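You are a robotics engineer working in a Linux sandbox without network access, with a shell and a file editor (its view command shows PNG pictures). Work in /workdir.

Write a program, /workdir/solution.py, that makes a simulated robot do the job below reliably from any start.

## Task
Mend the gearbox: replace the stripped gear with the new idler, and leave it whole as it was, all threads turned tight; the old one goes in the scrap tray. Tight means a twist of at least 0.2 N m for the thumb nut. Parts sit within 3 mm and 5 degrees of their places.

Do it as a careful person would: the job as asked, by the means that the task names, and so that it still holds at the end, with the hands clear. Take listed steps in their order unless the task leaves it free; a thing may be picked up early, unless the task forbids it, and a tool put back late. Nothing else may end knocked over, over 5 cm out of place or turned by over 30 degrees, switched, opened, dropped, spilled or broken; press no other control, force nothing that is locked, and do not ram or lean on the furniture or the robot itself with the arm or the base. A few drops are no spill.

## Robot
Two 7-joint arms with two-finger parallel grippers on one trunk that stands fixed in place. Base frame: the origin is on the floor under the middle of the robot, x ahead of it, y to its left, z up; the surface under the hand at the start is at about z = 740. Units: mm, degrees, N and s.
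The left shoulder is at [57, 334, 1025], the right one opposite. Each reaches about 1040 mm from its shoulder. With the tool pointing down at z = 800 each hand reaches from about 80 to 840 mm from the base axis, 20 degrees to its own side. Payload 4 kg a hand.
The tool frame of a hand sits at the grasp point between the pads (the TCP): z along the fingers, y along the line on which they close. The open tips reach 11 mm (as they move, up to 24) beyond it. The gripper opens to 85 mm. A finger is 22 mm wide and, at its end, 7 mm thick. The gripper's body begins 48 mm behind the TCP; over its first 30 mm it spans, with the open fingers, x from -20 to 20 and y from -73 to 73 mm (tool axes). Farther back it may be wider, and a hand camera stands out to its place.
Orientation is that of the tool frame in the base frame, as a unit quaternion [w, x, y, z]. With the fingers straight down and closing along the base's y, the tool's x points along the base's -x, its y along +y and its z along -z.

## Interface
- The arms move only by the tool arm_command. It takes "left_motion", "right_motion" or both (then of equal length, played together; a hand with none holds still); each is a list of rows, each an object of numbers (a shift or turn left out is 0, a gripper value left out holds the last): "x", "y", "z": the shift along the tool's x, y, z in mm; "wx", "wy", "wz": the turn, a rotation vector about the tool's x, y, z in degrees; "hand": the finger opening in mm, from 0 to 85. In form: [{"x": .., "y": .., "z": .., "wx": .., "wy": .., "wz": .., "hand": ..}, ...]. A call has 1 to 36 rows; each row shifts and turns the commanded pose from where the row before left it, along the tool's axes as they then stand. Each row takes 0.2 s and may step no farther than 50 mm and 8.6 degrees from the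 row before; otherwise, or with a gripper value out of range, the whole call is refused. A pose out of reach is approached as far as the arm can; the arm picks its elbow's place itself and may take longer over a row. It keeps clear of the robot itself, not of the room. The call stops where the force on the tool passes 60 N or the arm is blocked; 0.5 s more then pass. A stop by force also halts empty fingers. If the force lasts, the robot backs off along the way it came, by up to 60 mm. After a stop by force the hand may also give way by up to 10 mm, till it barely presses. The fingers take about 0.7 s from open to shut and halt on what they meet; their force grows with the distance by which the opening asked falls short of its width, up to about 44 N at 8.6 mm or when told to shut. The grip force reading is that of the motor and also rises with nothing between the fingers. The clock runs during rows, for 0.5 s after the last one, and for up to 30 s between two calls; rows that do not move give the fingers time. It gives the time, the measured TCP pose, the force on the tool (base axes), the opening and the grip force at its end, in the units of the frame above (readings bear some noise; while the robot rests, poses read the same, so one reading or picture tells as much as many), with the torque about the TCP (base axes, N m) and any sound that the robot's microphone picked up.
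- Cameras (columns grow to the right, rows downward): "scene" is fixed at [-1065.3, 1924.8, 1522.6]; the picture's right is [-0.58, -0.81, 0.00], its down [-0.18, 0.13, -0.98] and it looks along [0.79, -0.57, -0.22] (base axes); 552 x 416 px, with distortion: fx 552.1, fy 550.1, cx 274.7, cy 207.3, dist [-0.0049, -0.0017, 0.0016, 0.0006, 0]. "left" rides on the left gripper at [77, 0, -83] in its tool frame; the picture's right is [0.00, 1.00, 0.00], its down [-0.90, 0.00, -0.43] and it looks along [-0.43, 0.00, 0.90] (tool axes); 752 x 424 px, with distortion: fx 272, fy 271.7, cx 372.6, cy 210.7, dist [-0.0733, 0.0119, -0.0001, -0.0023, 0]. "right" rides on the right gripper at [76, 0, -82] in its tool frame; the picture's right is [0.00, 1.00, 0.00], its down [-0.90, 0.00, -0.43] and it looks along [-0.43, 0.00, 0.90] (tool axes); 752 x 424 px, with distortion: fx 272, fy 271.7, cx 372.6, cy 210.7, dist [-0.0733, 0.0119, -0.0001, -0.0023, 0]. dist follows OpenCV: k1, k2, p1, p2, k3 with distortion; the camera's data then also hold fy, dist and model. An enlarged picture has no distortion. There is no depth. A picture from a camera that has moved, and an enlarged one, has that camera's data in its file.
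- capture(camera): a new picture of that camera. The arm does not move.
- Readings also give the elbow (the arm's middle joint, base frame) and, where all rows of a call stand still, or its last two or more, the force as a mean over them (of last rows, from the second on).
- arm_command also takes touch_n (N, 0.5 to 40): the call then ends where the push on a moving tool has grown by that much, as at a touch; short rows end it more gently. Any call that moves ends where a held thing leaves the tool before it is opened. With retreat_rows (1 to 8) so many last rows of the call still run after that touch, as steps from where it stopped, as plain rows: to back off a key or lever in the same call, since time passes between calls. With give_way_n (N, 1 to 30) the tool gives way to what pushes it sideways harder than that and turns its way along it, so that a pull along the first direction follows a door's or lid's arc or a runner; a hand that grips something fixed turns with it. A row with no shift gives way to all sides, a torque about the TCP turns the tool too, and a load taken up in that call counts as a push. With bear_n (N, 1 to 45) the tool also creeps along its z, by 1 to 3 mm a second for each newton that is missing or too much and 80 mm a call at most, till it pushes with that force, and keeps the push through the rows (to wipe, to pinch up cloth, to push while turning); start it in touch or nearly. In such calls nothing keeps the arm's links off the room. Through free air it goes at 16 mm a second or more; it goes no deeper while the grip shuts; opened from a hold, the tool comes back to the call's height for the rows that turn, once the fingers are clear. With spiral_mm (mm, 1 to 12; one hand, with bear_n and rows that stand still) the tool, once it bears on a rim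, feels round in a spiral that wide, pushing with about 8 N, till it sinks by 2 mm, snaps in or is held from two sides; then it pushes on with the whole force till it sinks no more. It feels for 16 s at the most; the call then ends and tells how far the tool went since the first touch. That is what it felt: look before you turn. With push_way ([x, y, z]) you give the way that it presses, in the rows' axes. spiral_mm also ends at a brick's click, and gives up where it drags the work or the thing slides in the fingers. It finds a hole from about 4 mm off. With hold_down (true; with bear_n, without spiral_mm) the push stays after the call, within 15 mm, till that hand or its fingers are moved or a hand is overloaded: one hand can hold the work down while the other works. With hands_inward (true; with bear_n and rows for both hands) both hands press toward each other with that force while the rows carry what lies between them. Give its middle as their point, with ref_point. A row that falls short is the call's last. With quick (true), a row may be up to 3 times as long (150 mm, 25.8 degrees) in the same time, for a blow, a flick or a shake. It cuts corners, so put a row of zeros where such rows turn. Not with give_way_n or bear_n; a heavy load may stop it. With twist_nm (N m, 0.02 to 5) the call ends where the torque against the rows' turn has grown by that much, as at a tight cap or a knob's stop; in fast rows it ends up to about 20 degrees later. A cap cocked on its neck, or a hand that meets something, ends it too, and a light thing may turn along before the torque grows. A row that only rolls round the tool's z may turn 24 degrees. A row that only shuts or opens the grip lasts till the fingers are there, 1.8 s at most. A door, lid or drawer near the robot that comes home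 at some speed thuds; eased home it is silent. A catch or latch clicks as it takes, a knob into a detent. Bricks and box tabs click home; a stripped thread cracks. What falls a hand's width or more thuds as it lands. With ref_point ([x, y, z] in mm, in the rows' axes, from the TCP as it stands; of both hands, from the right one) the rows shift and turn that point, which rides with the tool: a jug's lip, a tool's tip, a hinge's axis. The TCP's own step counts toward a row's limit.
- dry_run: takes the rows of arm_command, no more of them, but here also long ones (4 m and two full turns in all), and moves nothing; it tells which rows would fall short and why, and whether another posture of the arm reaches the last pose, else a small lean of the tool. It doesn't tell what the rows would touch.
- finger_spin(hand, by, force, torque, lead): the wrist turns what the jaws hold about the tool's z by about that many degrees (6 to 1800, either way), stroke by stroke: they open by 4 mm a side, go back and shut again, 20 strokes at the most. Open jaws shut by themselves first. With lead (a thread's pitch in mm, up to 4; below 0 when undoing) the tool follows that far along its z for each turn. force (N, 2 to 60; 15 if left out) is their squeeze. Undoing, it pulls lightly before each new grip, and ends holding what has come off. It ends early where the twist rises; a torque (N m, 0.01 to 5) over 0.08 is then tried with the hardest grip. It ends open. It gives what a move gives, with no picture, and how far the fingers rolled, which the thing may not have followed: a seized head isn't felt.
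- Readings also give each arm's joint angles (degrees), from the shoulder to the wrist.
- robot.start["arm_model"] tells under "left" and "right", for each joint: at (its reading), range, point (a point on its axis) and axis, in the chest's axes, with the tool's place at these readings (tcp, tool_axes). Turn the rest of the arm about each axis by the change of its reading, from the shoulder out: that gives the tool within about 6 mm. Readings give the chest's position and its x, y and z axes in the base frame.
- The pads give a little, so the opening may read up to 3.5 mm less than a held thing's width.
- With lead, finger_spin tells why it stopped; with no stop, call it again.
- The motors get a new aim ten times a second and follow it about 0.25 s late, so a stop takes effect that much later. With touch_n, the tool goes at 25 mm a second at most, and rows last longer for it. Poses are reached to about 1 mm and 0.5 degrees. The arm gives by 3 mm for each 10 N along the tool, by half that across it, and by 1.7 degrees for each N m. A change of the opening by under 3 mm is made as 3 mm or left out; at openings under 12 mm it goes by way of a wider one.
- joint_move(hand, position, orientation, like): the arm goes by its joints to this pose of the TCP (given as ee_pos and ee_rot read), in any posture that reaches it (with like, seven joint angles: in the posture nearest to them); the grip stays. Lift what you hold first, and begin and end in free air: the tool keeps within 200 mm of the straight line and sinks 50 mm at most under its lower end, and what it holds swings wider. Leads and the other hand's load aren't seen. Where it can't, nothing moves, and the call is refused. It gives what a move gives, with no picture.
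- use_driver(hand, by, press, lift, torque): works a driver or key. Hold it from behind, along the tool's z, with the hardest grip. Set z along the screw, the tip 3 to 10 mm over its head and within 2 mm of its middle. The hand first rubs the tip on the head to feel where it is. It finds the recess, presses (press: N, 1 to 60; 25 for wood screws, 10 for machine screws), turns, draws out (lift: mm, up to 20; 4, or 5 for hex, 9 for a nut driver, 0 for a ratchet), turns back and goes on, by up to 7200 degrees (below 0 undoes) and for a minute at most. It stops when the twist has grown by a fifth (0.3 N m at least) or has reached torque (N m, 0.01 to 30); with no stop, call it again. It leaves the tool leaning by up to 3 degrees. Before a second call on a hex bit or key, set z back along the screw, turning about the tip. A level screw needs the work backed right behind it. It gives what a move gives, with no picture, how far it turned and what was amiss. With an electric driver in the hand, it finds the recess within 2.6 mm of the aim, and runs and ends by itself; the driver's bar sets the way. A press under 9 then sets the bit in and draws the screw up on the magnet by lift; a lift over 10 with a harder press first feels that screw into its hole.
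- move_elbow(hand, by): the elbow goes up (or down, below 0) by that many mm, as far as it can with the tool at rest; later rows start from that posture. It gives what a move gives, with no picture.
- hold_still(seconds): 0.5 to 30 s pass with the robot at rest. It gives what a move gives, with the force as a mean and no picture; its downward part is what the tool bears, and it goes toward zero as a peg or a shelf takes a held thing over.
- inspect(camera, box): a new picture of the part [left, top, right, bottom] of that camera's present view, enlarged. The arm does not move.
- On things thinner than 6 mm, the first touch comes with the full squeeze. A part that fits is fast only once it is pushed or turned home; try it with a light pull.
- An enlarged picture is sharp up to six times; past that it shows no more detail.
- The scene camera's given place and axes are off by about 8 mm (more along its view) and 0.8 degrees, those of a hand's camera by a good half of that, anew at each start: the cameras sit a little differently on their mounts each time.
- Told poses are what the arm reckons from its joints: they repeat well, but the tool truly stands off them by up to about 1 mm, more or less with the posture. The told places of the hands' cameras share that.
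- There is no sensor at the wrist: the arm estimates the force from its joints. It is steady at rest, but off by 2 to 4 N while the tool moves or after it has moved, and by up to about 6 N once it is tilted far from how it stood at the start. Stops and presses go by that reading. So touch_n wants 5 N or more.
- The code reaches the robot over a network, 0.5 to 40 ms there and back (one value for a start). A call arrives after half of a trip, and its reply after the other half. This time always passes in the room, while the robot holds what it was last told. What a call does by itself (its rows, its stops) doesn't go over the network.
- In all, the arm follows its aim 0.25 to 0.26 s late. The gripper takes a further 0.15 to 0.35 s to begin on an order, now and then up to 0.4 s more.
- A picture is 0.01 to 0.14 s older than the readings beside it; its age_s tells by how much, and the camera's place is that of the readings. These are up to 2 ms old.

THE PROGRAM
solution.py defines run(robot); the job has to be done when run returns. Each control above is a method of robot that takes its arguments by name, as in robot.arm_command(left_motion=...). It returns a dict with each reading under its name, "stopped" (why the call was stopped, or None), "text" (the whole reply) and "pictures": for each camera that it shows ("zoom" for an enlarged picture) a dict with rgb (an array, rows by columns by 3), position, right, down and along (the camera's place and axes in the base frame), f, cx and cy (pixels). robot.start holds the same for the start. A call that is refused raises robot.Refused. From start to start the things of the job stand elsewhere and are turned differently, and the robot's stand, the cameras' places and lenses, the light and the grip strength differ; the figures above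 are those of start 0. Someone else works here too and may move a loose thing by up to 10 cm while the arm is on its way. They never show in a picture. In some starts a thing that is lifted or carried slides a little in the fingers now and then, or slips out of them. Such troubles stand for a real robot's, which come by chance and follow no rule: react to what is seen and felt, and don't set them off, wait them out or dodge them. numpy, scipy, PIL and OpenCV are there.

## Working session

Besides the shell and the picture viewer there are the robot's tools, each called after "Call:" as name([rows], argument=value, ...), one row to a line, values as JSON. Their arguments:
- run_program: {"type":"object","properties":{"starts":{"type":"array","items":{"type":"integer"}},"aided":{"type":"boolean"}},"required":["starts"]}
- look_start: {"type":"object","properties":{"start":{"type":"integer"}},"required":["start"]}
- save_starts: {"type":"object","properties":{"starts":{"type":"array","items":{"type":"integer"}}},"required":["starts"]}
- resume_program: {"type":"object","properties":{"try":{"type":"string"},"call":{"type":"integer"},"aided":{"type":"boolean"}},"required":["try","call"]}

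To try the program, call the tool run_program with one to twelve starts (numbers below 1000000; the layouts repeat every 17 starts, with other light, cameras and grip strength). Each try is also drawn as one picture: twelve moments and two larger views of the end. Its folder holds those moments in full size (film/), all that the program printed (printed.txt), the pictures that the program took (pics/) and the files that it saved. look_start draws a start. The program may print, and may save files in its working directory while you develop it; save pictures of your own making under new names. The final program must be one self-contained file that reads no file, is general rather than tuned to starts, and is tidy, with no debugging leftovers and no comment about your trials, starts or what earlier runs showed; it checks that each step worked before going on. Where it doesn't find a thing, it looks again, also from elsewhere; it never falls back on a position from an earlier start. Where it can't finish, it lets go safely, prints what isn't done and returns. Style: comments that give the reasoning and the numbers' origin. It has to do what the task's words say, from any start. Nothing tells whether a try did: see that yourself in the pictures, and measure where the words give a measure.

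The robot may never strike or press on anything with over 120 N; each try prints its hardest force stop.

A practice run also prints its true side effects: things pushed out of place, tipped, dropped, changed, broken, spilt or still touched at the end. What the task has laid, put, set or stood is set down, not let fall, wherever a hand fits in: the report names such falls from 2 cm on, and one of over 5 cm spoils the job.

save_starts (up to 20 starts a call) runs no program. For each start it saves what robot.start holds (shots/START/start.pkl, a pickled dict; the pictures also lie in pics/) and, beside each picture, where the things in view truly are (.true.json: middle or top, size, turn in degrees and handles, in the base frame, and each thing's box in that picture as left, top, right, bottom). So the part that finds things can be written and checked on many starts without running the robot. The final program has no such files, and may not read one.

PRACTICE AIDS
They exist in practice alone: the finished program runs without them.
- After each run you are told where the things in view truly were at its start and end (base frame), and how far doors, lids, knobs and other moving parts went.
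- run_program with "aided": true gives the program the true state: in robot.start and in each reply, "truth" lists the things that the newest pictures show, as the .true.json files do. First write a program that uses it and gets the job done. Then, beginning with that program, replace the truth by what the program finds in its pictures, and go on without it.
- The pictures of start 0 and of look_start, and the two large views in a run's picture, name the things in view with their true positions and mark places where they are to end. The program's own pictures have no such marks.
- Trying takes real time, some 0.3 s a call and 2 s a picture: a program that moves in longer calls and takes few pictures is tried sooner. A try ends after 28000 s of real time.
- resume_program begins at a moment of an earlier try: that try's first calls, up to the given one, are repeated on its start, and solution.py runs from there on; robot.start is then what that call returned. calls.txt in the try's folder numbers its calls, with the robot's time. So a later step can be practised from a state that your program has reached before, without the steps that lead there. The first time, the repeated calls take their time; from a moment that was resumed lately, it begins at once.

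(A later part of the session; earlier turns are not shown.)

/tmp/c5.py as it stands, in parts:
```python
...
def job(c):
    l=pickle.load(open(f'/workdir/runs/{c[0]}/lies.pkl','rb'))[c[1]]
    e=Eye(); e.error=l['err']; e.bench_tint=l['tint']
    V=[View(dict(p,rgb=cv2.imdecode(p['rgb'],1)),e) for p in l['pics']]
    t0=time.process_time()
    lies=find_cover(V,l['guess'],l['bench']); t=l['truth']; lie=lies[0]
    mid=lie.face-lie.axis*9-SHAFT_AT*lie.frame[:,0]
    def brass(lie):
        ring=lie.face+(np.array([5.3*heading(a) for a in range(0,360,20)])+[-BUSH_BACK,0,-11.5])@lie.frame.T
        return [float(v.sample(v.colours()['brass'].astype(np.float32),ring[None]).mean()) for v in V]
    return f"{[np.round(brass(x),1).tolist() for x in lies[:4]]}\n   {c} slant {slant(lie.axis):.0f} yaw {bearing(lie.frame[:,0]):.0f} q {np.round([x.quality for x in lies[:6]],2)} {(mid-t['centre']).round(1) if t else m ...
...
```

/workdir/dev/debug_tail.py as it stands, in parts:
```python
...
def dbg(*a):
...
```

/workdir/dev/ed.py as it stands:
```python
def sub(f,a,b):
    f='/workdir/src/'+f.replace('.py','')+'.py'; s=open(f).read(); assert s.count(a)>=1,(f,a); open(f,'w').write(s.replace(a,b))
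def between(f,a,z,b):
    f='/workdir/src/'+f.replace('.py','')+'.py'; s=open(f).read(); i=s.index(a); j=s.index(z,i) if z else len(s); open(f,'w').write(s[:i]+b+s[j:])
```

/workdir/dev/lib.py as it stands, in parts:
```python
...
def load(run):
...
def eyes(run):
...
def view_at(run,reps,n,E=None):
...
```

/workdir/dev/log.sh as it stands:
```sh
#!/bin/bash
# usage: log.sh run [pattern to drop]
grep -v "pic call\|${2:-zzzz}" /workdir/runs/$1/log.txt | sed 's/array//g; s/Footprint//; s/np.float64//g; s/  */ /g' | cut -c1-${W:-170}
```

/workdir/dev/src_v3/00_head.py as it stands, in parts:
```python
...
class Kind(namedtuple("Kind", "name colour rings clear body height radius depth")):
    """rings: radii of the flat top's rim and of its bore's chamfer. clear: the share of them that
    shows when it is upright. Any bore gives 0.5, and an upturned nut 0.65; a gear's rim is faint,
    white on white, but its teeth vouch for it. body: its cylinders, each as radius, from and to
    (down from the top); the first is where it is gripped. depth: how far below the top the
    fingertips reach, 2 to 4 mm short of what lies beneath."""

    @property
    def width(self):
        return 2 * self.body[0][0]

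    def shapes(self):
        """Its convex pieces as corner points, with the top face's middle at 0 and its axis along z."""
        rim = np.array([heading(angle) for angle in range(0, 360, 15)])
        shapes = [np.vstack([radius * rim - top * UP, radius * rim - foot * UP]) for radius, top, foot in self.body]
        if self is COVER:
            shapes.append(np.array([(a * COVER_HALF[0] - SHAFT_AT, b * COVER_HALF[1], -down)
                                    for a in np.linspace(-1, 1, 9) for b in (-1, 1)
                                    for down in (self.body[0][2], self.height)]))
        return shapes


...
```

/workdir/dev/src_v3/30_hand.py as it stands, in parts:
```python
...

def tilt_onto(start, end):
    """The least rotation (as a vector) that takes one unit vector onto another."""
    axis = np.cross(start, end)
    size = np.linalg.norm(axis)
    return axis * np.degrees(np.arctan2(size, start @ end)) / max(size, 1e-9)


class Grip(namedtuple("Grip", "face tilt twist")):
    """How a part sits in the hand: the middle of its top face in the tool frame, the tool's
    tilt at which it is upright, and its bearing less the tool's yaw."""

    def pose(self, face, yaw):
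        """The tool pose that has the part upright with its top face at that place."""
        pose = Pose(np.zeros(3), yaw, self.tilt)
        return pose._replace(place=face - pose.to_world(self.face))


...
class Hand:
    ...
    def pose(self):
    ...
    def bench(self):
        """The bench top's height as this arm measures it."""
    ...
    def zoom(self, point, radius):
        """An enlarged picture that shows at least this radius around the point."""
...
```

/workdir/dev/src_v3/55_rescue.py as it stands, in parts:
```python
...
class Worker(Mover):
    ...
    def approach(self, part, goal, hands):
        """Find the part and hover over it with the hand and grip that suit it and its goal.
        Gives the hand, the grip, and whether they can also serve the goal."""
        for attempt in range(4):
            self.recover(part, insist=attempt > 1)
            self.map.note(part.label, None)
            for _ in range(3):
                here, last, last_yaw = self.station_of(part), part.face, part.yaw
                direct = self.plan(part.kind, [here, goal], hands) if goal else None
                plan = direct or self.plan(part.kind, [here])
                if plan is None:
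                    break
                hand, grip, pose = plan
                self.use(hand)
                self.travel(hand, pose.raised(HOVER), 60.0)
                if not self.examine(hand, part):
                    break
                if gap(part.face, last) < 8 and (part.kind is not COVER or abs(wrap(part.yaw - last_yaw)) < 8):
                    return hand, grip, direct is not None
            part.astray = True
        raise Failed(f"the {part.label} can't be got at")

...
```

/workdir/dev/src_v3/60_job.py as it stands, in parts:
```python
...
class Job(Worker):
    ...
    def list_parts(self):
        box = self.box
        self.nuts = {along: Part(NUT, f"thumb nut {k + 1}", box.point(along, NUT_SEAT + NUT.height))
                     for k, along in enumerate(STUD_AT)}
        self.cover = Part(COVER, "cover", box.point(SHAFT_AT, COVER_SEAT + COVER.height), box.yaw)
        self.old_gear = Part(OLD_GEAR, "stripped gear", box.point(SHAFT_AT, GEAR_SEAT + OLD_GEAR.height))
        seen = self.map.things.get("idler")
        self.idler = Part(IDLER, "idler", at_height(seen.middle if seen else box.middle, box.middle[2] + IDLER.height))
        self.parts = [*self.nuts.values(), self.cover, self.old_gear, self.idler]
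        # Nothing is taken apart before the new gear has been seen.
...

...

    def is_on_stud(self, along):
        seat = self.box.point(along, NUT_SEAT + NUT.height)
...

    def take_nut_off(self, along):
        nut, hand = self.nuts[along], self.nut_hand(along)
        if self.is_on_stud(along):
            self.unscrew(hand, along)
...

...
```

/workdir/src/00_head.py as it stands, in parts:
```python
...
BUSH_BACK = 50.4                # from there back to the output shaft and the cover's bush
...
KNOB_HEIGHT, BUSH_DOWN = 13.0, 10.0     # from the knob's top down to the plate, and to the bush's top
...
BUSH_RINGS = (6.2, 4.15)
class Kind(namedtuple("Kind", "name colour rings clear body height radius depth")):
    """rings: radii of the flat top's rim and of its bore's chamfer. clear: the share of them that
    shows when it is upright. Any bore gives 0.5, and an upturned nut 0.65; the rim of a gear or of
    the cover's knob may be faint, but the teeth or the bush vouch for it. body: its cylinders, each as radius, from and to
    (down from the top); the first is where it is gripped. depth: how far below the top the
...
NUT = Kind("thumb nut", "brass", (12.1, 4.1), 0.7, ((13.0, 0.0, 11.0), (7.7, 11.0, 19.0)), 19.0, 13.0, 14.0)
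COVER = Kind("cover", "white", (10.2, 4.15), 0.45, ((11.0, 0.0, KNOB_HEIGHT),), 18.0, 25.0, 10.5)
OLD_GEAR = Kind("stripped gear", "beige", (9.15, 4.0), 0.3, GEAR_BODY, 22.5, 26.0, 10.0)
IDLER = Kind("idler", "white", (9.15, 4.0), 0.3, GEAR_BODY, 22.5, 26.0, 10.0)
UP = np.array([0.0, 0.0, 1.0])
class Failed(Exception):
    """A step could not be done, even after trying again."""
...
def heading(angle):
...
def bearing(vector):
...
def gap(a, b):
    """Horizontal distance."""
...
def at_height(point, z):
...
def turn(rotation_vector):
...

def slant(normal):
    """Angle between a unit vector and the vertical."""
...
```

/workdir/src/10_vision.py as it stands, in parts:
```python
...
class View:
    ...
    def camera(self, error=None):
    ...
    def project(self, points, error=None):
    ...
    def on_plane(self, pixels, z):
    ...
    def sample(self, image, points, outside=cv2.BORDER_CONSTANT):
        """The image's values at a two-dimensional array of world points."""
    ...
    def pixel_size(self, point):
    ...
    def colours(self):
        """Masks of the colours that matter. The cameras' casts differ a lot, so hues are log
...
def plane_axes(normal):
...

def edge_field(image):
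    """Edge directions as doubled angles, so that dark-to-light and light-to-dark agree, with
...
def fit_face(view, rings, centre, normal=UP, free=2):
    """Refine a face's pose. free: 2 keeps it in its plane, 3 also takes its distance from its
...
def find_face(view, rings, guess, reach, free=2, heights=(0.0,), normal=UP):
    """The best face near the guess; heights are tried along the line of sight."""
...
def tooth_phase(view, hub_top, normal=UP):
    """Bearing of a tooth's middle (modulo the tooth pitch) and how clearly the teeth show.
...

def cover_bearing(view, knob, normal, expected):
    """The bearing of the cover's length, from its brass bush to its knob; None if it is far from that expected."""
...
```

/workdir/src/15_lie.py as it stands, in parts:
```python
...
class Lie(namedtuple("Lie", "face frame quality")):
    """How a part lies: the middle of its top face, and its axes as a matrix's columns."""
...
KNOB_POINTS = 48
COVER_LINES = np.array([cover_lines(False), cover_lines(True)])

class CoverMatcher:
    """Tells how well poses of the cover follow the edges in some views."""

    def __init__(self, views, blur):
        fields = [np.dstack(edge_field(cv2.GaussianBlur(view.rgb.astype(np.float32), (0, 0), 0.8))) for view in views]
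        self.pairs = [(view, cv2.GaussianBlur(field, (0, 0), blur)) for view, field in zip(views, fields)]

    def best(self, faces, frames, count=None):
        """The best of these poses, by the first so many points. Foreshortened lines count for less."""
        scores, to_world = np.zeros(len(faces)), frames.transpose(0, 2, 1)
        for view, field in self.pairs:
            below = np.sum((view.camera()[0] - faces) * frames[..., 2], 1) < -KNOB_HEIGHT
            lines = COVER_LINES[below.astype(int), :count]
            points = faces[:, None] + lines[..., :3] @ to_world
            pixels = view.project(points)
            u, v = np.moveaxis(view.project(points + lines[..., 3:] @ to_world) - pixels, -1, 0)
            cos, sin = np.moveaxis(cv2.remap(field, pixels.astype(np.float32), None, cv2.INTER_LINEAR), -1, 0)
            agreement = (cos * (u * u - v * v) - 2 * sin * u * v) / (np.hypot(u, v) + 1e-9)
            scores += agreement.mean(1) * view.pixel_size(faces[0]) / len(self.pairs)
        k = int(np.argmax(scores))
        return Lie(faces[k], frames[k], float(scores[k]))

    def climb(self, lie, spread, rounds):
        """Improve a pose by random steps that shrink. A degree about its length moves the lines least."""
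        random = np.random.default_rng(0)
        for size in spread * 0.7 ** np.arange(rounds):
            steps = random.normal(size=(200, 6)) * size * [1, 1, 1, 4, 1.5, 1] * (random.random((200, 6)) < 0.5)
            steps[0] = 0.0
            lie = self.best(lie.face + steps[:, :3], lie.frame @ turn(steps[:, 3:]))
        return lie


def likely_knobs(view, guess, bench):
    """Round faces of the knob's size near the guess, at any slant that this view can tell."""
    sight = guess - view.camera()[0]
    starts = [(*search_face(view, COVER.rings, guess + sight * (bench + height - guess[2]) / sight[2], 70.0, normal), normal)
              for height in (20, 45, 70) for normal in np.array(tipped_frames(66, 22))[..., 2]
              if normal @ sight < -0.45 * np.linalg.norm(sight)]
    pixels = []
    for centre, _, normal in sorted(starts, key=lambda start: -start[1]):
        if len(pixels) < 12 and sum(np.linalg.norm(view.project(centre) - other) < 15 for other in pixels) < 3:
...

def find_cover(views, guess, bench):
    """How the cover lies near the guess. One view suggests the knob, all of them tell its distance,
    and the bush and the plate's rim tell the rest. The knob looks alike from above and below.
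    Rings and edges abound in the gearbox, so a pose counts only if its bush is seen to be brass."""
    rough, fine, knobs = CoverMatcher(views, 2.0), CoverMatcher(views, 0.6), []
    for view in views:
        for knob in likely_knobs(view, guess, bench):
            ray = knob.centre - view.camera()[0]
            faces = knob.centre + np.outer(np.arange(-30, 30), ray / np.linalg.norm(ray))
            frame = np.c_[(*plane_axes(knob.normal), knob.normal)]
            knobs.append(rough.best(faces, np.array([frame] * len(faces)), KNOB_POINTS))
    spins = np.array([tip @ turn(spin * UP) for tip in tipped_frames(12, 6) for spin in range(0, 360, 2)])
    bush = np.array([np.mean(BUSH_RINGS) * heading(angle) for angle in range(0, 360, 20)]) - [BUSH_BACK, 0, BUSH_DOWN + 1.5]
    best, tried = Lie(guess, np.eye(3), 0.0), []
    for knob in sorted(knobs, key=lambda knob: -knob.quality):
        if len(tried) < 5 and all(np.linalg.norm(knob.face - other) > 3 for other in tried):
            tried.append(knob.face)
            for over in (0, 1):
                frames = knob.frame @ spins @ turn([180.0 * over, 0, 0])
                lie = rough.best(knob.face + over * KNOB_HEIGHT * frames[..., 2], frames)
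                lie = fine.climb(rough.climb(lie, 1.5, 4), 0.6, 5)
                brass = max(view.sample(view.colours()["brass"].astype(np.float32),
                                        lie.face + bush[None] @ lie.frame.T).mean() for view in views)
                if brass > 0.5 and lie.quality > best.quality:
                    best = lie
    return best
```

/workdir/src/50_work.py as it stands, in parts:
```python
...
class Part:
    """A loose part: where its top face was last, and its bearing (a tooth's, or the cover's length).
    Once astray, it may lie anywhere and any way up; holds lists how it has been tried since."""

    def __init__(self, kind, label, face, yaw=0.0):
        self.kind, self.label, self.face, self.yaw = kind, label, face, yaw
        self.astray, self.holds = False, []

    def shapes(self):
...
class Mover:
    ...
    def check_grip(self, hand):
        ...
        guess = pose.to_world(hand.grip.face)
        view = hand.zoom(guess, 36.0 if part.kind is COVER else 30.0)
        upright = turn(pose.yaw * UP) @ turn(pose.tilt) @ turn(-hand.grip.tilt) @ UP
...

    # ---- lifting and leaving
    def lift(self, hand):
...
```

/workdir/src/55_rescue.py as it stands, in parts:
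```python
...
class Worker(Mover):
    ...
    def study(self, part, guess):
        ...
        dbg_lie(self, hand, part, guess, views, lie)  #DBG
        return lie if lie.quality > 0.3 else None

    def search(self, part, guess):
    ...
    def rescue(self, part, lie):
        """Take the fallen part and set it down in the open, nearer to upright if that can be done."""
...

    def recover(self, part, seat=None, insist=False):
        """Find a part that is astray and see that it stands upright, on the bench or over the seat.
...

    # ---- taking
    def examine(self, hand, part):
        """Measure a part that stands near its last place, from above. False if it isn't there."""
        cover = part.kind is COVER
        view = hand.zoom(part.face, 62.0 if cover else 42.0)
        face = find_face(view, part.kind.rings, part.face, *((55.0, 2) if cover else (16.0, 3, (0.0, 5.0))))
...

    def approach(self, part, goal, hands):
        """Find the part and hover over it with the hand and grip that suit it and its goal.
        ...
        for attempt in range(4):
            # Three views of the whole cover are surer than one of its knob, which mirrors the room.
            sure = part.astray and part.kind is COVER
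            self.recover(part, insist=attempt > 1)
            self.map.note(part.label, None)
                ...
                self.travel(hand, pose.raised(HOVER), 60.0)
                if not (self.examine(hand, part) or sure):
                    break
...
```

```bash
cd /workdir && for s in 2 3 7 8; do echo == $s; W=150 dev/log.sh 022_start$s "stroke\|calibrated\|   call\|bush\|travel\|^ *File\|^ *[~^]\|examine\|close\|^ *self\.\|^ *job\.\|^ *return\|^ *hand" | sed -n '/take the cover off/,$p' | head -42; done
```

```text
== 2
 320 ===== take the cover off
 337 candidates cover [(0.56, ([630., 20.])), (0.52, ([605., 105.])), (0.51, ([655., 105.])), (0.45, ([605., 52.])), (0.41, ([608., 137.]))]
 348 LIE 0 cover [629.6 63.6 798.2] slant 1 az 98 q 0.55 | err [-0. -1. -1.] tilt 0
 348 hold cost 0.0 left handle 0 to 0 lean 0 from yaw 23 [-1.25 0.33 0. ] open 33.9 covered 10.5
 363 rescue cover touched False [-0.16 0.49 0.83] w 22.0
 372 set down cover [539.92 233.4 757.35] above -0.9 True
 388 set down cover [539.92 161.4 757.35] above -0.3 True
 398 RECOVERED cover 0
 403 DROPPED at [530.2 175.3 810.9]
 413 candidates cover [(0.68, ([550., 110.])), (0.6, ([548., 155.])), (0.03, ([645., 145.])), (0.0, ([700., 85.])), (-0.0, ([688., 290.]))]
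 423 LIE 1 cover [549.1 142.7 747.4] slant 1 az 6 q 0.53 | err [-1. -1. -2.] tilt 0
 438 RECOVERED cover 1
 444 DROPPED at [569.1 133. 856. ]
 451 candidates cover [(0.4, ([634., 150.])), (0.22, ([642., -42.])), (0.03, ([709., -7.])), (-0.1, ([694., 258.])), (-0.15, ([687., 326.]))]
 462 LIE 2 cover [620.7 150.5 751. ] slant 0 az 0 q 0.00 | err [249. 162. 742.] tilt 0
 488 LIE 3 cover [628.2 -42. 751. ] slant 0 az 0 q 0.00 | err [256. -31. 742.] tilt 0
 507 LIE 4 cover [695.7 -7. 751. ] slant 0 az 0 q 0.00 | err [324. 4. 742.] tilt 0
 530 candidates cover [(0.54, ([627., 156.])), (0.31, ([637., -32.])), (-0.05, ([577., 438.])), (-0.1, ([659., 446.])), (-0.19, ([557., 680.]))]
 541 LIE 5 cover [629.4 91.1 786. ] slant 174 az 106 q 0.35 | err [257. 102. 777.] tilt 0
 541 FAILED Traceback (most recent call last):
 drops(job.cover, job.box.point(SHAFT_AT), job.cover.face, DROPS[0])
 way, hand, pose, opening = self.best_hold(part, lie)
 raise Failed(f"the {part.label} lies where no hand can take it")
<run_path>.Failed: the cover lies where no hand can take it

== 3
 312 ===== take the cover off
 336 set down cover [588.06 -6.6 758.6 ] above -0.2 True
 346 RECOVERED cover 0
 352 DROPPED at [601.8 -0.1 855.7]
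 359 candidates cover [(0.64, ([612., -40.])), (0.62, ([607., 10.])), (0.31, ([599., -90.])), (0.28, ([694., -20.])), (0.28, ([707., 145.]))]
 377 LIE 0 cover [607.9 -5.7 749.5] slant 0 az 13 q 0.57 | err [ 1. -1. 1.] tilt 0
 398 RECOVERED cover 1
 403 DROPPED at [666.2 61.3 855.3]
 419 candidates cover [(0.55, ([586., -1.])), (0.53, ([589., 46.])), (0.53, ([599., -44.])), (0.49, ([689., -31.])), (0.45, ([704., 146.]))]
 430 LIE 1 cover [586.9 32.4 754.9] slant 4 az -60 q 0.64 | err [-0. 0. 1.] tilt 3
 430 hold cost 0.1 left handle 0 to 0 lean 0 from yaw 150 [-1.79 -3.1 0. ] open 33.8 covered 10.5
 448 rescue cover touched False [ 0.18 0.53 -0.5 ] w 22.0
 458 set down cover [738.64 256.36 758.6 ] above -0.4 True
 469 RECOVERED cover 2
 479 DROPPED at [614.7 11.5 855.4]
 486 candidates cover [(0.61, ([592., -11.])), (0.54, ([570., 32.])), (0.43, ([685., -21.])), (0.37, ([555., 139.])), (0.35, ([705., 144.]))]
 496 LIE 2 cover [585.8 1. 751.1] slant 2 az 173 q 0.63 | err [-0. 1. 0.] tilt 2
 512 RECOVERED cover 3
 519 DROPPED at [591.5 3.7 855.5]
 526 candidates cover [(0.67, ([594., -1.])), (0.57, ([586., 49.])), (0.34, ([556., 139.])), (0.32, ([696., -21.])), (0.28, ([706., 146.]))]
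 536 LIE 3 cover [591.5 13. 749.1] slant 1 az -1 q 0.63 | err [1. 0. 0.] tilt 0
 560 set down cover [588.06 -6.6 758.6 ] above 0.6 True
 568 teeth 7.43 clear 0.67
== 7
 433 ===== take the cover off
 450 set down cover [539.96 5.4 758.64] above -1.3 True
 460 RECOVERED cover 0
 467 DROPPED at [591. -39.2 855.4]
 473 candidates cover [(0.55, ([571., -69.])), (0.51, ([ 571., -119.])), (0.46, ([581., -29.])), (0.44, ([ 608., -164.])), (0.44, ([ 654., -164.]))]
 484 LIE 2 cover [569.2 -80.5 764.6] slant 44 az 180 q 0.42 | err [ 0. -0. 1.] tilt 44
 484 hold cost 1.5 right handle 0 to 0 lean -40 from yaw -0 [ 0. -3.75 0. ] open 34.0 covered 8.0
 501 rescue cover touched False [-0.47 -0.67 0.45] w 22.0
 503 MISHAP the cover slipped out of the fingers
 511 candidates cover [(0.74, ([ 563., -118.])), (0.54, ([565., -62.])), (0.42, ([ 503., -150.])), (0.37, ([ 645., -185.])), (0.23, ([635., 8.]))]
 522 LIE 3 cover [560.1 -82.8 751.1] slant 4 az 180 q 0.60 | err [0. 0. 0.] tilt 4
 537 RECOVERED cover 1
 543 DROPPED at [614.6 -65.3 855.7]
 550 candidates cover [(0.47, ([ 652., -168.])), (0.41, ([627., 7.])), (0.4, ([500., -48.])), (0.27, ([ 512., -175.])), (0.06, ([ 832., -248.]))]
 562 LIE 4 cover [ 638.7 -167.8 751. ] slant 0 az 0 q 0.00 | err [ 146. -109. 2.] tilt 178
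 579 LIE 5 cover [613.7 7.2 751. ] slant 0 az 0 q 0.00 | err [121. 66. 2.] tilt 178
 597 LIE 6 cover [493. -58.6 749.2] slant 178 az 102 q 0.64 | err [0. 0. 0.] tilt 178
 597 FAILED Traceback (most recent call last):
 drops(job.cover, job.box.point(SHAFT_AT), job.cover.face, DROPS[0])
 way, hand, pose, opening = self.best_hold(part, lie)
 raise Failed(f"the {part.label} lies where no hand can take it")
<run_path>.Failed: the cover lies where no hand can take it

== 8
 295 ===== take the cover off
 311 set down cover [601.4 160.07 758.2 ] above -0.3 True
 321 RECOVERED cover 0
 327 DROPPED at [619.7 114. 855.7]
 335 candidates cover [(0.58, ([565., 89.])), (0.51, ([515., 64.])), (0.41, ([695., 46.])), (0.29, ([640., 99.]))]
 346 LIE 0 cover [614.1 94.7 797.7] slant 58 az 88 q 0.46 | err [0. 1. 1.] tilt 58
 346 hold cost 1.9 left handle 0 to 0 lean -56 from yaw 268 [ 0. -1.79 0. ] open 34.0 covered 10.5
 366 rescue cover touched False [-0.34 0.29 0.81] w 22.1
 380 set down cover [598.6 159.93 758.2 ] above -0.8 True
 391 RECOVERED cover 1
 398 DROPPED at [618.9 119.8 855.1]
 406 candidates cover [(0.57, ([641., 170.])), (0.52, ([689., 180.])), (0.45, ([514., 62.])), (0.39, ([694., 45.]))]
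 416 LIE 1 cover [655.1 173.3 749.4] slant 0 az -111 q 0.60 | err [0. 0. 0.] tilt 0
 434 RECOVERED cover 2
 440 DROPPED at [636. 71.9 856.2]
 448 candidates cover [(0.68, ([686., 139.])), (0.55, ([638., 144.])), (0.5, ([694., 47.])), (0.46, ([511., 69.])), (-0.27, ([ 448., -148.]))]
 459 LIE 2 cover [653.4 145.6 749. ] slant 0 az -97 q 0.60 | err [0. 1. 0.] tilt 0
 476 RECOVERED cover 3
 482 DROPPED at [616.5 94.7 855.4]
 490 candidates cover [(0.66, ([669., 155.])), (0.53, ([624., 162.])), (0.46, ([514., 67.])), (0.46, ([694., 47.]))]
 501 LIE 3 cover [637.8 161.7 748.7] slant 1 az -91 q 0.57 | err [-0. -0. -0.] tilt 0
 527 set down cover [601.4 160.07 758.2 ] above 0.6 True
 537 teeth 6.74 clear 0.66
```

```bash
cd /workdir && W=150 dev/log.sh 022_start2 "stroke\|calibrated\|   call" | sed -n '/take the cover off/,$p' | head -12; grep -n "pic call\|examine cover" runs/022_start2/log.txt | grep -B1 "examine cover" | head -3
```

```text
 320 ===== take the cover off
 326 travel right [ 420. -500. 1070.] yaw -55 [0. 0. 0.] top 799 stretch 534 bend 79 [ 31. 88. 119.] off 1.2 
 331 travel left [630.1 77.19 862.85] yaw 0 [0. 0. 0.] top 848 stretch 645 bend 69 [ 6. 69. 153.] off 1.3 
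 331 examine cover [629.69 77.7 807.35] [-0.41 0.5 0. ] q 0.69
 331 bush 0 q 0.43 dist 49.74
 331 bush 20 q 0.26 dist 45.93
 331 bush -20 q 0.19 dist 56.47
 331 bush 40 q 0.41 dist 54.15
 331 bush -40 q 0.40 dist 56.77
 332 travel left [674.99 73.95 930. ] yaw -3 [ 0. -0. 0.] top 848 stretch 704 bend 87 [ 6. 86. 158.] off 0.9 
 337 travel left [585.22 80.44 930. ] yaw 174 [ 0. -0. 0.] top 848 stretch 624 bend 72 [-21. 75. -6.] off 0.9 
 337 candidates cover [(0.56, ([630., 20.])), (0.52, ([605., 105.])), (0.51, ([655., 105.])), (0.45, ([605., 52.])), (0.41, ([608., 137.]))]
100: 331    pic call 148 inspect
101: 331 examine cover [629.69  77.7  807.35] [-0.41  0.5   0.  ] q 0.69
--
```

```bash
cd /workdir && cat > /tmp/c6.py <<'E'
exec(open('/workdir/dev/lib.py').read())
import re
def whole(view,knob,normal,expected,span):
    rough,fine=CoverMatcher([view],2.5),CoverMatcher([view],0.8)
    frames=np.c_[(*plane_axes(normal),normal)]@turn(np.outer(expected+np.arange(-span,span,0.5),UP))
    lie=rough.best(np.array([knob]*len(frames)),frames)
    l2=fine.climb(rough.climb(lie,0.7,3),0.35,4)
    bush=np.array([np.mean(BUSH_RINGS)*heading(a) for a in range(0,360,20)])-[BUSH_BACK,0,BUSH_DOWN+1.5]
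    br=view.sample(view.colours()["brass"].astype(np.float32),l2.face+bush[None]@l2.frame.T).mean()
    return lie,l2,br
for run in sorted(glob.glob('/workdir/runs/021_*')+glob.glob('/workdir/runs/022_start2')):
    name=run.split('/')[-1]; s,reps=load(name); E=eyes(name); n=None
    for line in open(run+'/log.txt'):
        m=re.search(r'pic call (\d+)',line)
        if m: n=int(m.group(1))
        if 'examine cover' in line:
            c=np.array([float(x) for x in line.split('[')[1].split(']')[0].split()]); c[2]=E['left'][1].middle[2]+(68 if c[2]>790 else 18)
            v=view_at(name,reps,n,E); f=find_face(v,COVER.rings,c,8.0,2)
            t0=time.time(); a,b,br=whole(v,f.centre,UP,0,180)
            old=cover_bearing(v,f.centre,UP,bearing(b.frame[:,0]))
            print(name,n,'ex q %.2f'%f.quality,'rough %.1f %.2f'%(bearing(a.frame[:,0]),a.quality),'fine %.1f %.2f sl %.1f'%(bearing(b.frame[:,0]),b.quality,slant(b.axis)),(b.face-f.centre).round(1),'brass %.1f'%br,'old',old and round(old,1),'%.1fs'%(time.time()-t0))
        if 'grip cover' in line:
            v=view_at(name,reps,n,E); r=[x[2] for x in reps[:n] if 'left_ee_pos' in x[2]][-1]; h=reps[n-1][1]['camera']
            c=np.array(r[h+'_ee_pos'])+[0,0,-13.5]; f=find_face(v,COVER.rings,c,9.0,3,(0,-5,4))
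            a,b,br=whole(v,f.centre,UP,0,180)
            old=cover_bearing(v,f.centre,UP,bearing(b.frame[:,0]))
            print(name,n,'GRIP q %.2f'%f.quality,'rough %.1f %.2f'%(bearing(a.frame[:,0]),a.quality),'fine %.1f %.2f sl %.1f'%(bearing(b.frame[:,0]),b.quality,slant(b.axis)),(b.face-f.centre).round(1),'brass %.1f'%br,'old',old and round(old,1))
E
python3 /tmp/c6.py
```

```text
021_start1 108 ex q 0.85 rough 89.5 0.41 fine 89.6 0.61 sl 0.3 [-0.3  0.1  0.5] brass 1.0 old 89.6 0.1s
021_start1 150 ex q 0.92 rough 90.5 0.46 fine 90.7 0.64 sl 0.1 [ 0.  -0.1 -0.3] brass 1.0 old 90.6 0.1s
021_start1 156 GRIP q 0.96 rough 86.0 0.30 fine 85.6 0.50 sl 0.6 [ 0.8 -0.  -0.9] brass 0.9 old 85.9
021_start18 110 ex q 1.00 rough 90.5 0.42 fine 90.4 0.60 sl 1.1 [ 0.3  0.1 -0.7] brass 1.0 old 90.4 0.1s
021_start18 152 ex q 0.99 rough 90.0 0.41 fine 90.1 0.62 sl 0.3 [ 0.1 -0.  -0.3] brass 1.0 old 89.9 0.1s
021_start18 158 GRIP q 0.92 rough 90.0 0.31 fine 90.0 0.52 sl 0.2 [ 0.1 -0.  -0.1] brass 1.0 old 90.0
021_start19 141 ex q 0.73 rough 90.0 0.31 fine 90.2 0.44 sl 0.4 [-0.2 -0.3  0.2] brass 1.0 old 87.8 0.1s
021_start19 162 ex q 1.00 rough 90.5 0.36 fine 90.9 0.56 sl 0.1 [-0.1 -0.  -0.1] brass 1.0 old 90.8 0.1s
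021_start19 205 ex q 1.00 rough 90.0 0.35 fine 90.3 0.54 sl 0.0 [-0.1  0.  -0.1] brass 1.0 old 90.2 0.1s
021_start19 214 ex q 0.32 rough -94.0 0.15 fine -93.3 0.19 sl 1.5 [-0.6 -0.   0.9] brass 0.0 old None 0.2s
021_start19 226 ex q 1.00 rough 90.0 0.39 fine 90.1 0.60 sl 0.2 [-0.2  0.   0.2] brass 1.0 old 89.9 0.1s
021_start19 232 GRIP q 0.99 rough 90.0 0.32 fine 90.2 0.52 sl 0.5 [ 0.1  0.  -0. ] brass 1.0 old 90.1
021_start20 109 ex q 0.97 rough 90.0 0.40 fine 90.1 0.59 sl 1.7 [ 0.3  0.1 -0.5] brass 1.0 old 90.0 0.1s
021_start20 152 ex q 1.00 rough 90.0 0.41 fine 90.1 0.64 sl 0.2 [ 0.   0.  -0.1] brass 1.0 old 89.9 0.1s
021_start20 158 GRIP q 0.98 rough 90.5 0.31 fine 90.1 0.51 sl 0.7 [-0.1 -0.1  0.1] brass 1.0 old 90.3
021_start21 109 ex q 0.99 rough 90.0 0.42 fine 90.0 0.59 sl 0.2 [-0.3 -0.1  0.3] brass 1.0 old 89.9 0.1s
021_start21 152 ex q 0.99 rough 90.0 0.43 fine 90.2 0.62 sl 0.1 [-0.   0.  -0.2] brass 1.0 old 90.1 0.1s
021_start21 158 GRIP q 1.00 rough 90.0 0.32 fine 90.4 0.49 sl 0.6 [ 0.2 -0.1 -0.1] brass 1.0 old 89.9
021_start23 109 ex q 0.99 rough 90.0 0.41 fine 90.3 0.59 sl 0.5 [ 0.1  0.  -0.5] brass 1.0 old 90.3 0.1s
021_start23 152 ex q 0.90 rough 90.5 0.32 fine 90.5 0.45 sl 0.6 [0.1 0.1 0.1] brass 1.0 old 90.6 0.1s
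021_start23 173 ex q 0.31 rough 91.0 0.27 fine 90.4 0.44 sl 0.3 [ 2.1 -0.7 -0.9] brass 1.0 old 92.0 0.1s
021_start23 194 ex q 0.64 rough 89.0 0.30 fine 89.2 0.45 sl 0.2 [ 0.4 -0.4 -0.8] brass 1.0 old None 0.2s
021_start23 215 ex q 0.35 rough 89.5 0.27 fine 88.7 0.44 sl 0.3 [ 1.3 -0.7  0.4] brass 1.0 old 90.5 0.1s
021_start23 225 ex q 0.71 rough 90.5 0.36 fine 90.4 0.52 sl 0.1 [ 0.2 -0.1 -0.7] brass 1.0 old 90.3 0.1s
021_start23 231 GRIP q 1.00 rough 90.5 0.32 fine 90.5 0.51 sl 0.4 [ 0.2  0.  -0.1] brass 0.9 old 90.4
021_start5 108 ex q 0.90 rough 90.5 0.50 fine 90.2 0.66 sl 0.9 [-0.1  0.2 -0.2] brass 1.0 old 90.3 0.1s
021_start5 149 ex q 0.99 rough 90.5 0.44 fine 90.6 0.62 sl 0.2 [-0.   0.  -0.2] brass 1.0 old 90.5 0.1s
021_start5 155 GRIP q 0.99 rough 91.0 0.35 fine 90.9 0.52 sl 0.3 [ 0.2 -0.  -0. ] brass 1.0 old 91.0
021_start7 107 ex q 1.00 rough 90.5 0.42 fine 90.3 0.63 sl 0.1 [-0.  0.  0.] brass 1.0 old 90.3 0.1s
021_start7 148 ex q 1.00 rough 83.0 0.37 fine 83.1 0.57 sl 0.1 [ 0.2 -0.1 -0.5] brass 1.0 old 83.0 0.1s
021_start7 154 GRIP q 0.97 rough 90.0 0.27 fine 89.8 0.48 sl 0.6 [ 0.7 -0.1 -0.8] brass 1.0 old 89.9
022_start2 148 ex q 0.72 rough 90.5 0.33 fine 90.5 0.44 sl 1.8 [-0.   0.1 -0.9] brass 1.0 old None 0.2s
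022_start2 169 ex q 0.96 rough 90.5 0.39 fine 90.6 0.58 sl 0.3 [ 0.1  0.  -0.5] brass 1.0 old 90.8 0.1s
022_start2 179 ex q 0.88 rough 90.0 0.37 fine 90.2 0.54 sl 0.5 [ 0.1  0.  -0.3] brass 1.0 old 90.3 0.1s
022_start2 200 ex q 0.86 rough 92.5 0.35 fine 92.3 0.51 sl 0.3 [ 0.  -0.1 -0.1] brass 1.0 old 92.4 0.1s
```

```bash
cd /workdir && cat > /tmp/e2.py <<'E'
import sys; sys.path.insert(0,'/workdir/dev')
from ed import *
between('10_vision','def cover_bearing(',None,'')
between('15_lie','class CoverMatcher:','def likely_knobs(','''class CoverMatcher:
    """Fits the cover's lines to the edges in some views. The knob is steel and may mirror the
    very colour of the bench, so it alone won't do."""

    ROUGH, FINE = 2.2, 0.7      # pixels by which the edges are smeared
    CLEAR = 0.33                # a true fit gives 0.4 to 0.65, by the light

    def __init__(self, views):
        self.views = views
        fields = [np.dstack(edge_field(cv2.GaussianBlur(view.rgb.astype(np.float32), (0, 0), 0.8))) for view in views]
        self.fields = {blur: [cv2.GaussianBlur(field, (0, 0), blur) for field in fields] for blur in (self.ROUGH, self.FINE)}

    def best(self, faces, frames, blur=ROUGH, count=None):
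        """The best of these poses, by the first so many points. Foreshortened lines count for less."""
        scores, to_world = np.zeros(len(faces)), frames.transpose(0, 2, 1)
        for view, field in zip(self.views, self.fields[blur]):
            below = np.sum((view.camera()[0] - faces) * frames[..., 2], 1) < -KNOB_HEIGHT
            lines = COVER_LINES[below.astype(int), :count]
            points = faces[:, None] + lines[..., :3] @ to_world
            pixels = view.project(points)
            u, v = np.moveaxis(view.project(points + lines[..., 3:] @ to_world) - pixels, -1, 0)
            cos, sin = np.moveaxis(cv2.remap(field, pixels.astype(np.float32), None, cv2.INTER_LINEAR), -1, 0)
            agreement = (cos * (u * u - v * v) - 2 * sin * u * v) / (np.hypot(u, v) + 1e-9)
            scores += agreement.mean(1) * view.pixel_size(faces[0]) / len(self.views)
        k = int(np.argmax(scores))
        return Lie(faces[k], frames[k], float(scores[k]))

    def around(self, centre, normal, most=0, over=False):
        """The cover whose knob has its top there (with over, its foot), tipped by most degrees or
        less from that normal. Rings and edges abound in the gearbox, so it counts only if its
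        bush is seen to be brass."""
        frames = np.array([frame_of(normal) @ tip @ turn(spin * UP) @ turn([180.0 * over, 0, 0])
                           for tip in tipped_frames(most, 6) for spin in np.arange(0, 360, 2.0 if most else 0.5)])
        lie, random = self.best(centre + over * KNOB_HEIGHT * frames[..., 2], frames), np.random.default_rng(0)
        # Random steps that shrink, in mm and degrees; a degree about its length moves the lines least.
        for size in 1.5 * 0.77 ** np.arange(11):
            steps = random.normal(size=(200, 6)) * size * [1, 1, 1, 4, 1.5, 1] * (random.random((200, 6)) < 0.5)
            steps[0] = 0.0
            lie = self.best(lie.face + steps[:, :3], lie.frame @ turn(steps[:, 3:]), self.ROUGH if size > 0.5 else self.FINE)
        bush = np.array([np.mean(BUSH_RINGS) * heading(angle) for angle in range(0, 360, 20)]) - [BUSH_BACK, 0, BUSH_DOWN + 1]
        brass = max(view.sample(view.colours()["brass"].astype(np.float32), lie.face + bush[None] @ lie.frame.T).mean()
                    for view in self.views)
        return lie if brass > 0.5 else lie._replace(quality=0.0)


''')
between('15_lie','def find_cover(',None,'''def find_cover(views, guess, bench):
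    """How the cover lies near the guess. One view suggests the knob, all of them tell its distance,
    and the bush and the plate's rim tell the rest. The knob looks alike from above and below."""
    matcher, knobs, chosen = CoverMatcher(views), [], []
    for view in views:
        for knob in likely_knobs(view, guess, bench):
            ray = knob.centre - view.camera()[0]
            faces = knob.centre + np.outer(np.arange(-30, 30), ray / np.linalg.norm(ray))
            knobs.append(matcher.best(faces, np.array([frame_of(knob.normal)] * len(faces)), count=KNOB_POINTS))
    for knob in sorted(knobs, key=lambda knob: -knob.quality):
        if all(np.linalg.norm(knob.face - other.face) > 3 for other in chosen):
            chosen.append(knob)
    return max((matcher.around(knob.face, knob.axis, 12, over) for knob in chosen[:5] for over in (False, True)),
               key=lambda lie: lie.quality)


def measure(view, kind, guess, normal, reach, heights, may_tip):
    """From one close view: how a part lies whose top face is near the guess, or None. The frame's
    first axis is along the cover or toward a tooth; the quality tells how sure that is."""
    face = find_face(view, kind.rings, guess, reach, 5 if may_tip else 2 if kind is COVER else 3, heights, normal)
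    dbg('   face', kind.name, 'q %.2f' % face.quality, 'tilt %.1f' % slant(face.normal))  #DBG
    if may_tip and (kind is COVER or np.linalg.norm(tilt_onto(normal, face.normal)) < 3):
        # A circle's shape tells its tilt to a degree or two only.
        face = fit_face(view, kind.rings, face.centre, normal, 3)._replace(quality=face.quality)
    if kind is COVER:
        lie = CoverMatcher([view]).around(face.centre, normal, 18 * may_tip)
        return lie if lie.quality > CoverMatcher.CLEAR else None
    if face.quality < max(kind.clear, 0.45 * may_tip):
        return None
    phase, clearness = (0.0, 0.0) if kind is NUT else tooth_phase(view, face.centre, face.normal)
    return Lie(face.centre, frame_of(face.normal) @ turn(phase * UP), clearness)


''')
sub('10_vision','''def edge_field(''','''def frame_of(normal):
    return np.c_[(*plane_axes(normal), normal)]


def edge_field(''')
# tilt_onto is now needed early
s=open('/workdir/src/30_hand.py').read(); i=s.index('def tilt_onto'); j=s.index('class Grip')
t=s[i:j]; open('/workdir/src/30_hand.py','w').write(s[:i]+s[j:])
sub('00_head','def slant(normal):',t+'def slant(normal):')
between('50_work','''        view = hand.zoom(guess, 36.0 if''','    # ---- lifting and leaving','''        view = hand.zoom(guess, 62.0 if part.kind is COVER else 30.0)
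        upright = turn(pose.yaw * UP) @ turn(pose.tilt) @ turn(-hand.grip.tilt) @ UP
        lie = measure(view, part.kind, guess, upright, 9.0, (0.0, -5.0, 4.0, -10.0), may_tip=True)
        dbg('grip', part.label, lie and ((lie.face - guess) @ pose.axes, 'tilt %.1f' % slant(lie.axis), 'yaw %.1f' % bearing(lie.frame[:, 0]), 'exp %.1f' % (pose.yaw + hand.grip.twist), 'q %.2f' % lie.quality), 'w', hand.opening)  #DBG
        if lie is None:
            return False
        frame = turn(-pose.tilt) @ turn(-pose.yaw * UP) @ lie.frame
        tilt = tilt_onto(frame[:, 2], UP)
        # The fingers hide half of a gear's teeth.
        twist = bearing(turn(tilt) @ frame[:, 0]) if lie.quality > 0.12 else hand.grip.twist
        hand.grip = Grip((lie.face - pose.place) @ pose.axes, tilt, twist)
        return True

''')
between('55_rescue','''        cover = part.kind is COVER
        view = hand.zoom(part.face''','    def approach(','''        radius, reach = (62.0, 55.0) if part.kind is COVER else (42.0, 16.0)
        view = hand.zoom(part.face, radius)
        lie = measure(view, part.kind, part.face, UP, reach, (0.0, 5.0), may_tip=False)
        dbg('examine', part.label, lie and (lie.face, lie.face - part.face, 'yaw %.1f' % bearing(lie.frame[:, 0]), 'q %.2f' % lie.quality))  #DBG
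        if lie is None or abs(lie.face[2] - part.face[2]) > 9 or slant(lie.axis) > 8:
            return False
        if part.kind in (OLD_GEAR, IDLER) and lie.quality < 0.4:
            return False
        # If it stands as high as it should, that height is surer than the one from its size.
        level = abs(lie.face[2] - part.face[2]) < (2.5 if part.kind is COVER else 5)
        part.face = view.on_plane(view.project(lie.face), part.face[2]) if level else lie.face
        part.yaw = bearing(lie.frame[:, 0])
        return True

''')
sub('55_rescue','''            # Three views of the whole cover are surer than one of its knob, which mirrors the room.
            sure = part.astray and part.kind is COVER
''','')
sub('55_rescue','if not (self.examine(hand, part) or sure):','if not self.examine(hand, part):')
sub('00_head','(10.2, 4.15), 0.45,','(10.2, 4.15), 0.0,')
sub('00_head','''the rim of a gear or of
    the cover's knob may be faint, but the teeth or the bush vouch for it. body:''','''a gear's rim is faint,
    white on white, but its teeth vouch for it, as the plate does for the cover's knob. body:''')
# seats
sub('50_work','''    """A loose part: where its top face was last, and its bearing (a tooth's, or the cover's length).
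    Once astray, it may lie anywhere and any way up; holds lists how it has been tried since."""

    def __init__(self, kind, label, face, yaw=0.0):
        self.kind, self.label, self.face, self.yaw = kind, label, face, yaw
        self.astray, self.holds = False, []
''','''    """A loose part: where its top face is in the gearbox, where it was last, and its bearing (a
    tooth's, or the cover's length). Once astray, it may lie anywhere and any way up; holds
    lists how it has been tried since."""

    def __init__(self, kind, label, seat, yaw=0.0):
        self.kind, self.label, self.seat, self.face, self.yaw = kind, label, seat, seat, yaw
        self.astray, self.holds = False, []

    def is_over_seat(self):
        """On its stud or shaft; a nut may still be up its thread."""
        return gap(self.face, self.seat) < 4 and -5 < self.face[2] - self.seat[2] < 10
''')
between('55_rescue','    def recover(','    # ---- taking','''    def recover(self, part, insist=False):
        """Find a part that is astray and see that it stands upright, on the bench or over its seat.
        With insist it is set down anew even if it seems to stand well on the bench."""
        guess = None
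        while part.astray:
            if len(part.holds) > 12:
                raise Failed(f"the {part.label} couldn't be stood upright")
            lie = self.search(part, guess)
            part.face, part.yaw = lie.face, bearing(lie.frame[:, 0])
            standing = at_height(lie.face, self.hands[0].bench + part.kind.height)
            if slant(lie.axis) < 15 and part.is_over_seat():
                part.face, part.astray = at_height(part.seat, lie.face[2]), False
            elif slant(lie.axis) < 15 and abs(lie.face[2] - standing[2]) < 3 and not insist:
                part.face, part.astray = standing, False
            else:
                self.rescue(part, lie)
                guess, insist = part.face, False

''')
between('60_job','    def is_on_stud(','    def take_nut_off','''    def is_on_stud(self, nut):
        self.recover(nut)
        return nut.is_over_seat()

''')
sub('60_job','self.is_on_stud(along)','self.is_on_stud(nut)')
sub('60_job','''        seen = self.map.things.get("idler")
        self.idler = Part(IDLER, "idler", at_height(seen.middle if seen else box.middle, box.middle[2] + IDLER.height))
''','''        self.idler, seen = Part(IDLER, "idler", self.old_gear.seat), self.map.things.get("idler")
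        self.idler.face = at_height(seen.middle if seen else box.middle, box.middle[2] + IDLER.height)
''')
sub('55_rescue','return lie if lie.quality > 0.3 else None','return lie if lie.quality > (CoverMatcher.CLEAR if kind is COVER else 0.3) else None')
E
python3 /tmp/e2.py && grep -n "cover_bearing\|cover_from" src/*; sed -i 's/^DROPS.*/DROPS, PHASE_ERROR, LAST = (0, 3, 3), 7.0, 6/' dev/drop_any.py && python3 dev/build.py dev/drop_any.py
sed -i "/new_cover/d; s/lies=find_cover(V,l\['guess'\],l\['bench'\])/lies=[find_cover(V,l['guess'],l['bench'])]/; s/^cases=\[/cases=[('022_start2',5),('022_start7',6),('022_start7',2),/" /tmp/c5.py; sed -i 's/return f"{\[np.round(brass.*\\n   {c}/return f"{c}/' /tmp/c5.py; OMP_NUM_THREADS=1 python3 /tmp/c5.py
```

```text
2234 lines
('022_start2', 5) slant 175 yaw -89 q [0.35] [257.6 101.9 776.9] (0, 3.0) 11s
('022_start7', 6) slant 178 yaw 99 q [0.62] [0.1 0.5 0.3] (178, -81.0) 10s
('022_start7', 2) slant 126 yaw -118 q [0.18] [66.5  4.3 -1.7] (44, -90.0) 10s
('020_start2', 0) slant 1 yaw 90 q [0.53] [-0.7 -1.  -1.5] (0, -90.0) 11s
('020_start2', 2) slant 173 yaw 124 q [0.63] [-0.9 -1.  -1.3] (173, -56.0) 10s
('020_start3', 0) slant 0 yaw 93 q [0.6] [-0.3  0.8  0.1] (0, -87.0) 10s
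('020_start3', 1) slant 3 yaw 85 q [0.62] [0.1 1.  0.4] (3, -95.0) 9s
('020_start7', 0) slant 0 yaw 90 q [0.61] [-0.5  0.1  0.3] (0, -90.0) 9s
('020_start7', 1) slant 52 yaw 90 q [0.39] [-0.4  0.9 -0.2] (53, -90.0) 10s
('020_start7', 2) slant 18 yaw -96 q [0.] [ 68.3 -26.2  28.3] (5, -87.0) 10s
('020_start7', 4) slant 10 yaw -109 q [0.] [  30.7 -154.3   -6.3] (5, -87.0) 9s
('020_start8', 0) slant 58 yaw -0 q [0.46] [0.7 0.6 0.2] (58, 180.0) 10s
('020_start8', 1) slant 54 yaw 0 q [0.38] [0.3 0.9 0.1] (58, 180.0) 10s
('020_start8', 2) slant 56 yaw 0 q [0.4] [0.5 0.2 0.5] (58, 180.0) 10s
('020_start8', 4) slant 74 yaw 180 q [0.27] [ 16.2 -46.3 -44.6] (57, 180.0) 10s
('021_start19', 0) slant 0 yaw 90 q [0.53] [630.  65. 800.]  9s
('021_start23', 0) slant 0 yaw 91 q [0.52] [703.  16. 749.]  10s
('021_start23', 1) slant 1 yaw 89 q [0.48] [744.  16. 749.]  10s
```

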